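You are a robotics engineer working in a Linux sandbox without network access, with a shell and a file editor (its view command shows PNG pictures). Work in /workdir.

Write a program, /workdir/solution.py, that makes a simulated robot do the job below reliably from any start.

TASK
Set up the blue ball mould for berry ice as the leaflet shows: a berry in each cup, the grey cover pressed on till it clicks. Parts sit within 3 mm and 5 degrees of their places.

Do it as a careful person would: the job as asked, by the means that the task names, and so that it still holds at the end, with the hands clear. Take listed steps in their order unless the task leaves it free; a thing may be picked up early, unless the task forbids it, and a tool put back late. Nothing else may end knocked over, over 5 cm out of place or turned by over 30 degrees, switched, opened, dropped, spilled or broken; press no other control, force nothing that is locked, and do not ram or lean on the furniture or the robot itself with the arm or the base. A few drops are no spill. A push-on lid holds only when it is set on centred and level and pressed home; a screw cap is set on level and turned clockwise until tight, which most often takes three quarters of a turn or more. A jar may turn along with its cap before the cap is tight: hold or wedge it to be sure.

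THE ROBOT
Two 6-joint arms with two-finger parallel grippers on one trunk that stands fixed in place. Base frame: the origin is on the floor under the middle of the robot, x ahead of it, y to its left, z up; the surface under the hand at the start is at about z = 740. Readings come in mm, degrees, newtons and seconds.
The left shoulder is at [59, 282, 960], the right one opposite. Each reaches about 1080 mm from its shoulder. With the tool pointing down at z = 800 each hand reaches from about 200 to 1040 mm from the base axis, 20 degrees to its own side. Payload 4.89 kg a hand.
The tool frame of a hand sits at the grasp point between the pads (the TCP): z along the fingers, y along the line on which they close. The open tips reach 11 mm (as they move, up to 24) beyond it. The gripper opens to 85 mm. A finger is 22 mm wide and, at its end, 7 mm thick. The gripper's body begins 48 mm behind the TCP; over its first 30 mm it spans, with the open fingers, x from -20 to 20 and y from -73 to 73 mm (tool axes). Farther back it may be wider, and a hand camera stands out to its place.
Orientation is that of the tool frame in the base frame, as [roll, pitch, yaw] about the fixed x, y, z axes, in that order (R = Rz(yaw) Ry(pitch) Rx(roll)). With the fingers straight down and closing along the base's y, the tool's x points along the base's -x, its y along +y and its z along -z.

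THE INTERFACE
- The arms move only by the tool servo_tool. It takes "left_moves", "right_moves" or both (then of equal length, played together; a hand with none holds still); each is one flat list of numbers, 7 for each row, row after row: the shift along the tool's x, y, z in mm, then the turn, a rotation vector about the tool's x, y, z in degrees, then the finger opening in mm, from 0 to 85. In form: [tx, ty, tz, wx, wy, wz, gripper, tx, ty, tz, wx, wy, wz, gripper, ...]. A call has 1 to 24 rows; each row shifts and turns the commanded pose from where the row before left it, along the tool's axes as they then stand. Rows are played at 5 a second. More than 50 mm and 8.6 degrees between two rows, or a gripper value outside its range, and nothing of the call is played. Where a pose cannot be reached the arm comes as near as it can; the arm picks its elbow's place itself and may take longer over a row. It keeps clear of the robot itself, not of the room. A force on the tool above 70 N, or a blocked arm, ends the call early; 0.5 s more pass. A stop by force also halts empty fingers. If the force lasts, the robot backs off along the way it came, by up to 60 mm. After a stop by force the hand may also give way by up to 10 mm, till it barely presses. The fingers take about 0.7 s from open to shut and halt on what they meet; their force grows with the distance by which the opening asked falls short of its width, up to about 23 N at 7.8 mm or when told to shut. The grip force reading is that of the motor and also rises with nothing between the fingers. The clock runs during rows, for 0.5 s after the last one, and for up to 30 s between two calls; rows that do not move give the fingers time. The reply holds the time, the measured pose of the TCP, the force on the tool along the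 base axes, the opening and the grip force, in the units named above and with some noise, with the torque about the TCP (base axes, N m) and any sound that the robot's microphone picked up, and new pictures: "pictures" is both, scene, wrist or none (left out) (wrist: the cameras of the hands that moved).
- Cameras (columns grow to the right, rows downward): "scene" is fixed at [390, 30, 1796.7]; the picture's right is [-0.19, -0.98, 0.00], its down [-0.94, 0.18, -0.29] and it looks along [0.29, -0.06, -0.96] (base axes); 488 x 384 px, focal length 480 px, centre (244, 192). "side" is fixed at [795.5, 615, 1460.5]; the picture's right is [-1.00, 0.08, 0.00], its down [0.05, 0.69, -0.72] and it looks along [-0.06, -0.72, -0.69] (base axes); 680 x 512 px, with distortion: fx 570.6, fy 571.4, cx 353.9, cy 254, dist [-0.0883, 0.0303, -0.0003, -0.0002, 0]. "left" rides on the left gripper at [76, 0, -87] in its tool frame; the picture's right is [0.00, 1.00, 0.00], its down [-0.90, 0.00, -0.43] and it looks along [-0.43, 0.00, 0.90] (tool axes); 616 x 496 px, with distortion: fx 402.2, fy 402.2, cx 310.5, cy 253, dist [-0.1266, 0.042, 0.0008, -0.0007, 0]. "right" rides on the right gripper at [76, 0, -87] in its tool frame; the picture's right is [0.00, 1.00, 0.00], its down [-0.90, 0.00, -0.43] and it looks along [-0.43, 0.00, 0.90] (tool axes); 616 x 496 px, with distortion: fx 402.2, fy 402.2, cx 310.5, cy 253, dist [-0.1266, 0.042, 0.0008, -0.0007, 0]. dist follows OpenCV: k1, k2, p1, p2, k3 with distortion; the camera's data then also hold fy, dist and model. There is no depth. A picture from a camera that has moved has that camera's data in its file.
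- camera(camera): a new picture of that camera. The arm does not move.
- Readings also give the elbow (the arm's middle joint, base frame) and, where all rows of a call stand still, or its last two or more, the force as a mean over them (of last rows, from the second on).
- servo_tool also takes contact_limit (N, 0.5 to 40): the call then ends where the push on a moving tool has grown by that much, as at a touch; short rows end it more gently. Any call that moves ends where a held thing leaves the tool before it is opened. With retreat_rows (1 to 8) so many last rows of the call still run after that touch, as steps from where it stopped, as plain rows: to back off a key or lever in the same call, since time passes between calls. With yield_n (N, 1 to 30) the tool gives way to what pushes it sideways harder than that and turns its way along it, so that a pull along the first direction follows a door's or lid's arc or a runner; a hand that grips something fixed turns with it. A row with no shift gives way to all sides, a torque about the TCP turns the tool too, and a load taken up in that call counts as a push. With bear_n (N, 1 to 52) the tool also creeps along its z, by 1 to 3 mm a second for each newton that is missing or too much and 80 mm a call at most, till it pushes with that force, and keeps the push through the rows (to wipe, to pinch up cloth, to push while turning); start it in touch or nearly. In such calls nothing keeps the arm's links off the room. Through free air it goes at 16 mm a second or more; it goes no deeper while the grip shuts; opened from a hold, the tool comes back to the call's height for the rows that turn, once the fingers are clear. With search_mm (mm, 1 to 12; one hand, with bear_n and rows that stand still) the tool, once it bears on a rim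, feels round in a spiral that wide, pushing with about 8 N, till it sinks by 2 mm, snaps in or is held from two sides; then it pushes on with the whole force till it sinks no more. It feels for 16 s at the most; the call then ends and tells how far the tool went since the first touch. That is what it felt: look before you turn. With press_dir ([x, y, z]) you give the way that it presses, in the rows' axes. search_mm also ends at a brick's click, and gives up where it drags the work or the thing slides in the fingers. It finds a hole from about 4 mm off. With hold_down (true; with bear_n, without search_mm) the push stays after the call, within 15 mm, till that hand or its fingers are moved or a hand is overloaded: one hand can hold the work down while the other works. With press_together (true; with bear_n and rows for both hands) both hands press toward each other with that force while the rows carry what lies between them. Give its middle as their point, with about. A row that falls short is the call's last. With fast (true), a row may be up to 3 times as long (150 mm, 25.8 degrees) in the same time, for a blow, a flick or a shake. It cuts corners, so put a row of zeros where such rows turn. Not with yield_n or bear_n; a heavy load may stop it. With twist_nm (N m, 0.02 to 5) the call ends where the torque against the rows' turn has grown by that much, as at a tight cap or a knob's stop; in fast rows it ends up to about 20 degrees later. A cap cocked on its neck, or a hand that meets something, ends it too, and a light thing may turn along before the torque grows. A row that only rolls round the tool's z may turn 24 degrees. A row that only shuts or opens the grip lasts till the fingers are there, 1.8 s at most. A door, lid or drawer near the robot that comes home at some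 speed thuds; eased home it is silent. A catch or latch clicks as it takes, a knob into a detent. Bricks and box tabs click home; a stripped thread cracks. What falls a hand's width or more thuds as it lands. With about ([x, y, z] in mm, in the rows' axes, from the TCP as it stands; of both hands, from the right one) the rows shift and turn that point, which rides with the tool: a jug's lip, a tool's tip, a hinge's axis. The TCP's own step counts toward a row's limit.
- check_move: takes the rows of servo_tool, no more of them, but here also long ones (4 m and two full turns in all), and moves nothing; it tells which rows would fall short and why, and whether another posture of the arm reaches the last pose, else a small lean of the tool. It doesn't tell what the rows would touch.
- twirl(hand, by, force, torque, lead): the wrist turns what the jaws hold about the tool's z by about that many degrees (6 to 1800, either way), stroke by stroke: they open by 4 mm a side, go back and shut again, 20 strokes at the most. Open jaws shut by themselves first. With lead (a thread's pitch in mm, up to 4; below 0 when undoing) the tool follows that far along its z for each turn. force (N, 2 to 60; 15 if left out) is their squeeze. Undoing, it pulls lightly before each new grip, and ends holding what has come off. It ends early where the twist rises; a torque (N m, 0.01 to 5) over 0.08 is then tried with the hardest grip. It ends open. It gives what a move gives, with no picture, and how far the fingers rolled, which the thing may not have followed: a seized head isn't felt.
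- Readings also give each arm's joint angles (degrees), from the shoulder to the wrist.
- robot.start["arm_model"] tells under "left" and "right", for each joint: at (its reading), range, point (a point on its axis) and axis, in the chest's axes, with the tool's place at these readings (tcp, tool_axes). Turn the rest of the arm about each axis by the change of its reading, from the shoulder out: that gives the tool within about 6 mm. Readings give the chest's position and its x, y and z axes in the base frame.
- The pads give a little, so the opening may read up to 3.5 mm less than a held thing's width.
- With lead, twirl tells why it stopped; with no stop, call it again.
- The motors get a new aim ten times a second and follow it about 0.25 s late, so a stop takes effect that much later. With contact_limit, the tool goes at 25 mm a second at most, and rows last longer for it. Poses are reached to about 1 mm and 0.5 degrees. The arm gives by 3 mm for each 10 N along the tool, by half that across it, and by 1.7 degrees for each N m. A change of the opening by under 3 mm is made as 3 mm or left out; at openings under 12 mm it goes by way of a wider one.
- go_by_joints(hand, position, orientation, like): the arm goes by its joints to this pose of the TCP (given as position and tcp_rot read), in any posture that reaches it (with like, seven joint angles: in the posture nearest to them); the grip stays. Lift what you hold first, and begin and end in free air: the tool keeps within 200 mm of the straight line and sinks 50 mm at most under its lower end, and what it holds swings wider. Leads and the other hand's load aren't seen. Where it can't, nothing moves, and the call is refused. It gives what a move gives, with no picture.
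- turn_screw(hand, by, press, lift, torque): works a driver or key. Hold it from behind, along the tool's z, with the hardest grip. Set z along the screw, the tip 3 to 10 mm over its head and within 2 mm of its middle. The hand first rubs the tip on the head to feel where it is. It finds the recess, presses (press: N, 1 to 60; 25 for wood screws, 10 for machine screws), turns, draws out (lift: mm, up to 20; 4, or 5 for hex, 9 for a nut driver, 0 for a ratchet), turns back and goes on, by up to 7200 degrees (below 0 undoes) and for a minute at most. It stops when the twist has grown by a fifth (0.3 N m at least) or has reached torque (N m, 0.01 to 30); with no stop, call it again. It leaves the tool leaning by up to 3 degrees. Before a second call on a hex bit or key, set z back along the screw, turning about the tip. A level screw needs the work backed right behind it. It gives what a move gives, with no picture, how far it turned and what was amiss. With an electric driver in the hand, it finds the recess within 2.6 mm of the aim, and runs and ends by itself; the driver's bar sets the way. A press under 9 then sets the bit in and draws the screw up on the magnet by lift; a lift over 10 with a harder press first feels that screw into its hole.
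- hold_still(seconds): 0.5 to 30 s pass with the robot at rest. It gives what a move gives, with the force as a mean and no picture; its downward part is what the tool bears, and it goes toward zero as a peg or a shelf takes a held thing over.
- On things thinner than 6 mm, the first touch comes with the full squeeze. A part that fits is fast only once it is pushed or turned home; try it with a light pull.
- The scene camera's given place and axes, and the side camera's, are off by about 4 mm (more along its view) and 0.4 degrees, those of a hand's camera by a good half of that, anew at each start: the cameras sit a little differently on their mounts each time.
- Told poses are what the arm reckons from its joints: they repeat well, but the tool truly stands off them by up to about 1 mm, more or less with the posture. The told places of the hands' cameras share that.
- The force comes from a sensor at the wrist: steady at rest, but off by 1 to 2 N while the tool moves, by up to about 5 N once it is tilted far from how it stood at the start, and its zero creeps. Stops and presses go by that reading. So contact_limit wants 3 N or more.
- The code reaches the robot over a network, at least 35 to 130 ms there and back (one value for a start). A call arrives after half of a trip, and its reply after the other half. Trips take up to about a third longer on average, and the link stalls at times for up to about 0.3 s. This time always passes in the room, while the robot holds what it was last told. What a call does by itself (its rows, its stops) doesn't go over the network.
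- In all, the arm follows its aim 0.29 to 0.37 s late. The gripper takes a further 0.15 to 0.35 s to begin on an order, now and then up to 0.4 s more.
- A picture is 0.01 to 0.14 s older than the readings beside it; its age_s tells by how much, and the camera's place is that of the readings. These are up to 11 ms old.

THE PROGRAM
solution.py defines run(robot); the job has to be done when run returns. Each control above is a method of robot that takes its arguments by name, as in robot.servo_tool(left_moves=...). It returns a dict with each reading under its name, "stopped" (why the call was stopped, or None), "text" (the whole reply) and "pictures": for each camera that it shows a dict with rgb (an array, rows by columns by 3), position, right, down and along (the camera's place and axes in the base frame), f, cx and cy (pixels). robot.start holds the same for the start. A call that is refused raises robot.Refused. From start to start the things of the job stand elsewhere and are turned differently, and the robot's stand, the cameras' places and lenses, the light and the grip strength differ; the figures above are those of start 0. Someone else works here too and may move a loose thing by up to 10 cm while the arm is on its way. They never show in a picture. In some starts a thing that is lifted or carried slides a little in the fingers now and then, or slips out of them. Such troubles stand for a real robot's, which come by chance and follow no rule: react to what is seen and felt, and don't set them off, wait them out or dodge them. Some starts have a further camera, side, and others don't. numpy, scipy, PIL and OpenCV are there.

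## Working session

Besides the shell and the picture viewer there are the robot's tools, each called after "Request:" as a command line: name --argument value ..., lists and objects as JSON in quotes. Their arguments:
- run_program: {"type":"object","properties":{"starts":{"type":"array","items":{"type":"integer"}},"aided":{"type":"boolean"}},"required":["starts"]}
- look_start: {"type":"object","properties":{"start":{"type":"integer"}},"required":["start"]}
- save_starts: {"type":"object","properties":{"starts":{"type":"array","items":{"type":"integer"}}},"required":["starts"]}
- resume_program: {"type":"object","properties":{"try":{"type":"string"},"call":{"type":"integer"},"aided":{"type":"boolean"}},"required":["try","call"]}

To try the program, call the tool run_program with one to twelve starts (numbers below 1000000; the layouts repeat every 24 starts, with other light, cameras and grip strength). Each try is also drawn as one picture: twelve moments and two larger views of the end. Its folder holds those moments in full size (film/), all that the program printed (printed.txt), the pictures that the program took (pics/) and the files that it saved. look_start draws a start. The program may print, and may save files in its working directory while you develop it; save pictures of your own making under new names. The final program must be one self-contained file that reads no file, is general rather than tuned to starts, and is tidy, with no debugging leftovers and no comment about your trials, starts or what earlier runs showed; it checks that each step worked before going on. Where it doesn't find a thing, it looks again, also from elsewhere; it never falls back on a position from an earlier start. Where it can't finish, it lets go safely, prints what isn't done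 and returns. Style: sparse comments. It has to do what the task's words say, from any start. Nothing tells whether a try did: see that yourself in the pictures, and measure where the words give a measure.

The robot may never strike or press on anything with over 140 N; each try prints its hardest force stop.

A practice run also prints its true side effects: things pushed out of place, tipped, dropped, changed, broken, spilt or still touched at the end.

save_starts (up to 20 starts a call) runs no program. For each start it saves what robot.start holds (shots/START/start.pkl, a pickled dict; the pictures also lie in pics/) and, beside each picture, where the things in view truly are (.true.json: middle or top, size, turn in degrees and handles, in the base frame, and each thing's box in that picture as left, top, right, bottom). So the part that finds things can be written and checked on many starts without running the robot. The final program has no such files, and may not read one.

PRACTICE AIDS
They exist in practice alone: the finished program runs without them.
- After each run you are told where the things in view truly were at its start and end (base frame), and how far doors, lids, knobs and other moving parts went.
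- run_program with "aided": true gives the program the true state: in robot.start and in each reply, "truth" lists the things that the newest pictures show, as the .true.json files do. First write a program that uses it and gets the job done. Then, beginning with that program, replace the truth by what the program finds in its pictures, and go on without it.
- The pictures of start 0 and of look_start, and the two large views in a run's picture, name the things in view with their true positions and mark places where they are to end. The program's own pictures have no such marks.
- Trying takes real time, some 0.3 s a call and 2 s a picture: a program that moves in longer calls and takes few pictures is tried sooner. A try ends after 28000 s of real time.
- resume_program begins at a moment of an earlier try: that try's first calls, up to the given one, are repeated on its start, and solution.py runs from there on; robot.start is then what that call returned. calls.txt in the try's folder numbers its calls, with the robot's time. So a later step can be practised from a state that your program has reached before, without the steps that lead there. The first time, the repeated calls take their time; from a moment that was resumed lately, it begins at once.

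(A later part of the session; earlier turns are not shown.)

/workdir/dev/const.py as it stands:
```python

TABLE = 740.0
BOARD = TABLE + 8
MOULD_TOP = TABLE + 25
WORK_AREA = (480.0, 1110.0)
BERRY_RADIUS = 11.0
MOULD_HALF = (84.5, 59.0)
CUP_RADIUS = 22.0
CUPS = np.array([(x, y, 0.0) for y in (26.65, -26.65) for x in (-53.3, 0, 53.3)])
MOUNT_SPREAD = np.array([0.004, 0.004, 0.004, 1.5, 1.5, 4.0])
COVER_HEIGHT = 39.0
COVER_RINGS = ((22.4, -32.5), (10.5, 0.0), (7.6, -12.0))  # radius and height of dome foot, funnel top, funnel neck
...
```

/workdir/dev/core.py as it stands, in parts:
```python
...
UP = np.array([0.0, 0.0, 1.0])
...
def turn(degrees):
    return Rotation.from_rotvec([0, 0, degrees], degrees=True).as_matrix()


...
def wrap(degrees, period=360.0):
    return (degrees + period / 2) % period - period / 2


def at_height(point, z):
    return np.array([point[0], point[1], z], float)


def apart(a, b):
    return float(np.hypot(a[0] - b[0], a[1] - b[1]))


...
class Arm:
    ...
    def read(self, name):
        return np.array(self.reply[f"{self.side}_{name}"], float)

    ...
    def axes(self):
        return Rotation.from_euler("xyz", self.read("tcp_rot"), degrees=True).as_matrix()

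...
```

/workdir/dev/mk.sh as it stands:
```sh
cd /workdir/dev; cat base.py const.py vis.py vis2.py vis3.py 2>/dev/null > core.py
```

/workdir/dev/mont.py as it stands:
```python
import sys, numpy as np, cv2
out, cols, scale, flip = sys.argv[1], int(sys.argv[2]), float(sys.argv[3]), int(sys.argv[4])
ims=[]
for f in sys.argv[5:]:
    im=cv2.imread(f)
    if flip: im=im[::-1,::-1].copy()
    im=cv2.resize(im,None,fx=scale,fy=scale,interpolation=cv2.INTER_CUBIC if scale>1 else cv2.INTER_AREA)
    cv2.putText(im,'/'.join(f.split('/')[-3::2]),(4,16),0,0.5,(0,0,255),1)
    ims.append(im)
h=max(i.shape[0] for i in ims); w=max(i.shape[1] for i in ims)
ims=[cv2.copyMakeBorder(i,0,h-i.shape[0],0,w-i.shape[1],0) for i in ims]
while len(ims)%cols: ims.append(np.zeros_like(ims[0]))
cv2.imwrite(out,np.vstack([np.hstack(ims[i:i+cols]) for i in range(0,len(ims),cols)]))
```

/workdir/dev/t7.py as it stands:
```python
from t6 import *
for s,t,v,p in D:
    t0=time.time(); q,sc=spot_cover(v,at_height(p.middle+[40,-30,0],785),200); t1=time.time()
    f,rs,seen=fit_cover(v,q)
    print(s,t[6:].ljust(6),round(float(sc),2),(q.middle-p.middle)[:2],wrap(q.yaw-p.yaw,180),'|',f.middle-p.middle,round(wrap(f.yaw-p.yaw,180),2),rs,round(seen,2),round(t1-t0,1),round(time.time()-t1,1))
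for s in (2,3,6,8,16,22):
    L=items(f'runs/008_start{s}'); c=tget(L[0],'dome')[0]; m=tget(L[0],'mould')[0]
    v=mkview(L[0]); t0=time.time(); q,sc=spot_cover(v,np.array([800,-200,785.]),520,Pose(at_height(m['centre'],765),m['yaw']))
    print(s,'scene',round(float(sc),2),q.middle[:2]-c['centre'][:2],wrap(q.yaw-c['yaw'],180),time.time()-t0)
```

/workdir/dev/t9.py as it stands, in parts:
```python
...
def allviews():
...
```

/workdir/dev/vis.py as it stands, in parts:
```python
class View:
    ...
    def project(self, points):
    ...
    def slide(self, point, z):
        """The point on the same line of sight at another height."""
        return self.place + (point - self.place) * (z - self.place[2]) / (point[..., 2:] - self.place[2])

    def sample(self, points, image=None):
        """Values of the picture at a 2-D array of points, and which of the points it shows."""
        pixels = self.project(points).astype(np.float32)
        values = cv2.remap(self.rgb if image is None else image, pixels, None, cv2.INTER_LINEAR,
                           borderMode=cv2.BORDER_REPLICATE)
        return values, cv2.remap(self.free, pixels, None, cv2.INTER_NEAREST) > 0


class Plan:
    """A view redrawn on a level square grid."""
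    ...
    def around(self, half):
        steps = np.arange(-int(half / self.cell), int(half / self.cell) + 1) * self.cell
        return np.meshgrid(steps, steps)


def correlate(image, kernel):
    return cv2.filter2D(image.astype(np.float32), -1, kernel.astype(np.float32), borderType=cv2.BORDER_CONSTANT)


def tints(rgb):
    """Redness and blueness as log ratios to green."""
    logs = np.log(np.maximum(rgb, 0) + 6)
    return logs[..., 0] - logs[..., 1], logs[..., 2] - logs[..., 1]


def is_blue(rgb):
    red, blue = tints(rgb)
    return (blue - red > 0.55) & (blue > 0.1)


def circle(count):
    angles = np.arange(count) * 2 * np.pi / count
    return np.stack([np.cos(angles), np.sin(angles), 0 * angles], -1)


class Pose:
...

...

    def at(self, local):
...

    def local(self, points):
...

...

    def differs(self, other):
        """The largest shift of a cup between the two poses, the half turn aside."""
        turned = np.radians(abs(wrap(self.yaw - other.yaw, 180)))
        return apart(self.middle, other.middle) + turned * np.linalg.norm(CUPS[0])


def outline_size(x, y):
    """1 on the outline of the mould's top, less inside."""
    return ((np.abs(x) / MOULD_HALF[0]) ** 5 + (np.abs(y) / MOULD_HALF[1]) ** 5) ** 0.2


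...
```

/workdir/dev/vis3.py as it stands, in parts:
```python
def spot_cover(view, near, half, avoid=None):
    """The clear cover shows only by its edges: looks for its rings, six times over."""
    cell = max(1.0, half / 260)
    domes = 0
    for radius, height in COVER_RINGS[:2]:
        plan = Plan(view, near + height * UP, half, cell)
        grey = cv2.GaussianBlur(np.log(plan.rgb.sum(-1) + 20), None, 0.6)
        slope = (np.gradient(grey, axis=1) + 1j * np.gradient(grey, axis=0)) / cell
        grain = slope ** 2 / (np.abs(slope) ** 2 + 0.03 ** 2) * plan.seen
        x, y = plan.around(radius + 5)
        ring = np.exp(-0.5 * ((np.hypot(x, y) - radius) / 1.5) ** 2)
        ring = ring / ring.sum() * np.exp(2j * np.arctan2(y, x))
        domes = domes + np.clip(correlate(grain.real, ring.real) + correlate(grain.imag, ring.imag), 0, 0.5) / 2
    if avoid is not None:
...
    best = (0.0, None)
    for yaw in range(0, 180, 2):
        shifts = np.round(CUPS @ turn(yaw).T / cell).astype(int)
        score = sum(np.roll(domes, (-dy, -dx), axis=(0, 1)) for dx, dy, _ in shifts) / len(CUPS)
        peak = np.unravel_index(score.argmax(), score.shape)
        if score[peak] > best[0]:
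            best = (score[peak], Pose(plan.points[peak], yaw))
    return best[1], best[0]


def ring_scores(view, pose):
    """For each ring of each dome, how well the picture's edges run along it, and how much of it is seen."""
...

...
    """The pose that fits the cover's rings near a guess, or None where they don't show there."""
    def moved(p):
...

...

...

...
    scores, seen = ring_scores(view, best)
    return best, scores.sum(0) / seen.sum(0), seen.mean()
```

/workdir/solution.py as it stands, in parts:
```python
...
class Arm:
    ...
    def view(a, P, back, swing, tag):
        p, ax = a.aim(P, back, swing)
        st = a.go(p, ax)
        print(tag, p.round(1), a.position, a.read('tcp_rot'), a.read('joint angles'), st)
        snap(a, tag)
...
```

```bash
cd /workdir && python3 - <<'E'
import re
p='dev/vis.py'; s=open(p).read()
old=s[s.index('class Pose:'):s.index('def outline_size')]
new='''class Pose:
    """The middle of the cups' rims or of the funnels' tops, the long side's heading, and a level rotation vector."""

    def __init__(self, middle, yaw, tilt=(0.0, 0.0)):
        self.middle, self.yaw, self.tilt = np.array(middle, float), yaw, np.array(tilt, float)
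        self.axes = Rotation.from_rotvec([*tilt, 0], degrees=True).as_matrix() @ turn(yaw)

    def at(self, local):
        return self.middle + np.asarray(local, float) @ self.axes.T

    def local(self, points):
        return (points - self.middle) @ self.axes

    def covers(self, points, size=1.0):
        local = self.local(points)
        return outline_size(local[..., 0], local[..., 1]) < size

    def differs(self, other):
        """The largest shift of a cup between the two poses, the half turn aside."""
        turned = np.radians(abs(wrap(self.yaw - other.yaw, 180)))
        return apart(self.middle, other.middle) + turned * np.linalg.norm(CUPS[0])


'''
s=s.replace(old,new); open(p,'w').write(s)
E
cat > dev/vis2.py <<'E'


def berry_colours(view, rgb):
    red, blue = tints(rgb)
    return {"raspberry": (red > 0.6) & (rgb[..., 0] > 0.17 * view.white) & (blue > -0.15),
            "blackberry": (rgb.max(-1) < 0.3 * view.white) & (red > -0.08) & (red < 0.65) & (blue > -0.08),
            "gooseberry": (blue < -0.4 - np.maximum(4 * red, 0)) & (rgb[..., 1] > 0.2 * view.white)}


def spot_berries(view, kind, near, half):
    """Points on the lines of sight of round patches of this berry's colour and size."""
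    plan = Plan(view, at_height(near, BOARD + 7), half, max(0.7, half / 400))
    rgb = cv2.GaussianBlur(plan.rgb, None, 1 / plan.cell)
    mask = berry_colours(view, rgb)[kind] & plan.seen
    distance = np.hypot(*plan.around(20))
    core, halo = distance < 8.5, (distance > 15) & (distance < 20)
    score = correlate(mask, core / core.sum() - 1.5 * halo / halo.sum())
    found = []
    while score.max() > 0.55:
        middle = peak = plan.points[np.unravel_index(score.argmax(), score.shape)]
        for _ in range(3):
            patch = mask & (np.linalg.norm(plan.points - middle, axis=-1) < 14)
            middle = plan.points[patch].mean(axis=0)
        score[np.linalg.norm(plan.points - peak, axis=-1) < 18] = 0
        red, blue = tints(np.median(rgb[patch], axis=0))
        if kind != "blackberry" or (blue > 0.1 and red + blue > 0.18):  # purple, unlike black print
            found.append(middle)
    return found


def cup_contents(view, mould):
    """For each cup the kind of berry in it, "empty", or None where that can't be seen."""
    disc = np.concatenate([circle(16) * radius for radius in (2.5, 5, 7)])
    rgb, seen = view.sample(mould.at(CUPS[:, None] + disc - CUP_DROP * UP), cv2.GaussianBlur(view.rgb, None, 1.5))
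    colours = {"empty": tints(rgb)[0] < -0.12, **berry_colours(view, rgb)}
    colours["empty"] &= is_blue(rgb)
    shares = np.array([(mask & seen).sum(1) / np.maximum(seen.sum(1), 1) for mask in colours.values()])
    return [list(colours)[share.argmax()] if share.max() > 0.4 and shown > 0.4 else None
            for share, shown in zip(shares.T, seen.mean(1))], shares


def wood_warmth(view):
    """How much more red than blue the table looks in a wide view."""
    red, blue = tints(view.rgb)
    plain = (view.free > 0) & (red > -0.05) & (red < 0.5) & (blue > -0.6) & (view.rgb.max(-1) > 0.4 * view.white)
    return np.percentile((red - blue)[plain], 80) if plain.any() else 0.4


def relief(view, warmth):
    """For each pixel, how high a thing of its colour stands."""
    rgb = cv2.GaussianBlur(view.rgb, None, 1.5)
    red, blue = tints(rgb)
    berry = np.any(list(berry_colours(view, rgb).values()), axis=0)
    berry = cv2.morphologyEx(berry.astype(np.uint8), cv2.MORPH_OPEN, np.ones((7, 7))) > 0
    return np.select([berry, is_blue(rgb), red - blue < min(0.45 * warmth, warmth - 0.17)],
                     [BOARD + 2 * BERRY_RADIUS, MOULD_TOP, BOARD], TABLE).astype(np.float32)


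def ground_under(view, heights, sight):
    foot = view.slide(sight, BOARD + 7) - 11 * UP
    levels, seen = view.sample(foot + circle(48) * np.arange(8, 19, 2.0)[:, None, None], heights)
    return BOARD if (levels[seen] == BOARD).sum() > 1.2 * (levels[seen] == TABLE).sum() else TABLE
E
cat >> dev/const.py <<'E'
CUP_DROP = 10.0  # a berry's middle under the rim
E
python3 - <<'E'
p='/workdir/dev/vis3.py'; s=open(p).read()
s=s.replace("domes[outline_size(*np.moveaxis(avoid.local(view.slide(plan.points, MOULD_TOP))[..., :2], -1, 0)) < 1] = 0","domes[avoid.covers(view.slide(plan.points, MOULD_TOP))] = 0")
old=s[s.index('def fit_cover'):]
new='''def fit_cover(view, pose, tilt_cost=0.004):
    """The pose that fits the cover's rings near a guess, or None where they don't show there."""
    def moved(p):
        middle = view.slide(pose.middle + at_height(p, 0), pose.middle[2] + 3 * p[2])
        return Pose(middle, pose.yaw + p[3], pose.tilt + 2 * p[4:])

    def misfit(p):
        return tilt_cost * np.linalg.norm(p[4:]) - ring_scores(view, moved(p))[0].mean()

    def refine(p):
        simplex = p + np.vstack([np.zeros(6), 1.5 * np.eye(6)])
        return minimize(misfit, p, method="Nelder-Mead", options={"initial_simplex": simplex, "xatol": 0.05})

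    first = min((refine(np.array([0, 0, rise, 0, 0, 0])) for rise in (-2, 0, 2)), key=lambda fit: fit.fun)
    best = moved(refine(first.x).x)
    scores, seen = ring_scores(view, best)
    return best, scores.sum(0) / seen.sum(0), seen.mean()
'''
s=s.replace(old,new); open(p,'w').write(s)
E
sh dev/mk.sh
cat > dev/t10.py <<'E'
from t9 import *
tot=miss=0; false=[]; err=[]; gr=[]
for name,v,th in allviews():
    bs=[t for t in th if 'frozen' in t['name']]
    if name.endswith('berry_high'): warm=wood_warmth(v)
    for kind in ('raspberry','blackberry','gooseberry'):
        F=spot_berries(v,kind,[800,-150],520); used=set()
        for t in bs:
            if kind not in t['name']: continue
            c=np.array(t['centre']); m=[j for j,f in enumerate(F) if apart(v.slide(f,c[2]),c)<19]; used|=set(m)
            ring=(c+circle(12)*14)[None]
            if v.sample(ring)[1].all() and not name[-5:]=='scene':
                tot+=1
                if not m: miss+=1; print('miss',name,kind,c)
                elif name.endswith('berry') and np.linalg.norm(v.project(c)-[310,253])<60:
                    err.append((v.slide(F[m[0]],c[2])-c)[:2]); g=ground_under(v,relief(v,warm),F[m[0]]); gr.append(g==(748 if c[2]>755 else 740))
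        false+=[(name,kind,f.round()[:2].tolist()) for j,f in enumerate(F) if j not in used]
print(tot,miss,len(false),false[:14]); print(np.percentile(np.linalg.norm(err,axis=1),[50,90,100]),np.mean(gr),len(gr))
E
python3 dev/t10.py; python3 dev/t7.py | awk 'NR%3==1'; ls runs/006_start1/pics | grep png | tr '\n' ' '
```

```text
260 0 4 [('10scene', 'raspberry', [1083.0, -168.0]), ('10scene', 'blackberry', [1079.0, -287.0]), ('10scene', 'gooseberry', [1076.0, -406.0]), ('19scene', 'raspberry', [1106.0, -155.0])]
[1.97 3.96 4.54] 1.0 30
2 high   0.48 [1. 0.] 1.0 | [-0.11  0.88  2.52] 0.18 [0.75 0.71 0.55] 1.0 0.2 0.6
2 cross  0.4 [1. 1.] 1.0 | [0.14 0.95 1.31] 0.27 [0.64 0.63 0.53] 1.0 0.1 0.8
3 hover  0.38 [-2. -1.] 1.0 | [-1.97 -0.4   0.11] 0.21 [0.64 0.64 0.48] 1.0 0.1 0.8
6 over   0.41 [-1.  1.] -1.0 | [-0.9   0.03  0.64] -0.42 [0.67 0.67 0.54] 0.9 0.1 0.7
8 high   0.48 [ 0. -2.] -1.0 | [-0.59 -1.66  1.88] -0.36 [0.7  0.68 0.52] 1.0 0.1 0.7
8 cross  0.41 [ 1. -2.] -1.0 | [-0.58 -1.2   1.32] -0.24 [0.64 0.63 0.49] 1.0 0.1 0.6
16 hover  0.37 [3. 0.] 1.0 | [1.98 0.97 1.05] -0.48 [0.65 0.58 0.47] 1.0 0.1 0.6
22 over   0.41 [ 2. -1.] 0.0 | [ 1.26 -1.43  0.51] 0.3 [0.71 0.69 0.56] 0.91 0.1 0.6
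2 scene 0.23 [ 5. -1.] 1.0 0.18804693222045898
8 scene 0.3 [6. 1.] 1.0 0.16788053512573242
000_left.png 000_right.png 000_scene.png 000_side.png 001_right.png 003_right.png 005_right.png 007_right.png 011_right.png 014_right.png 015_right.png 016_right.png 019_right.png 020_right.png 023_right.png 027_right.png 029_right.png 031_right.png 032_right.png 035_right.png 036_right.png 038_right.png 042_right.png 045_right.png 046_right.png 047_right.png 050_right.png 051_right.png 053_right.png 054_right.png 054_scene.png 056_right.png 057_right.png 059_right.png 060_right.png 061_right.png 062_right.png 063_right.png 064_right.png 066_right.png 067_right.png 068_right.png 069_right.png 072_right.png 072_scene.png 
```

```bash
cd /workdir && python3 dev/mont.py v/b.png 5 0.6 1 runs/006_start1/pics/0{11,14,19,29,46,50,53,54,56,57,59,61,64,68,72}_right.png; grep -n "" runs/006_start1/calls.txt | sed -n '45,74p' | cut -c1-150
```

```text
45:45 83.5 s servo_tool
46:46 84.4 s servo_tool
47:47 85.3 s servo_tool
48:48 86.3 s servo_tool
49:49 87.2 s servo_tool
50:50 88.2 s servo_tool
51:51 89.1 s servo_tool
52:52 90.0 s servo_tool
53:53 91.0 s servo_tool
54:54 91.9 s servo_tool
55:55 92.8 s servo_tool
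56:56 95.8 s servo_tool
57:57 97.2 s servo_tool
```

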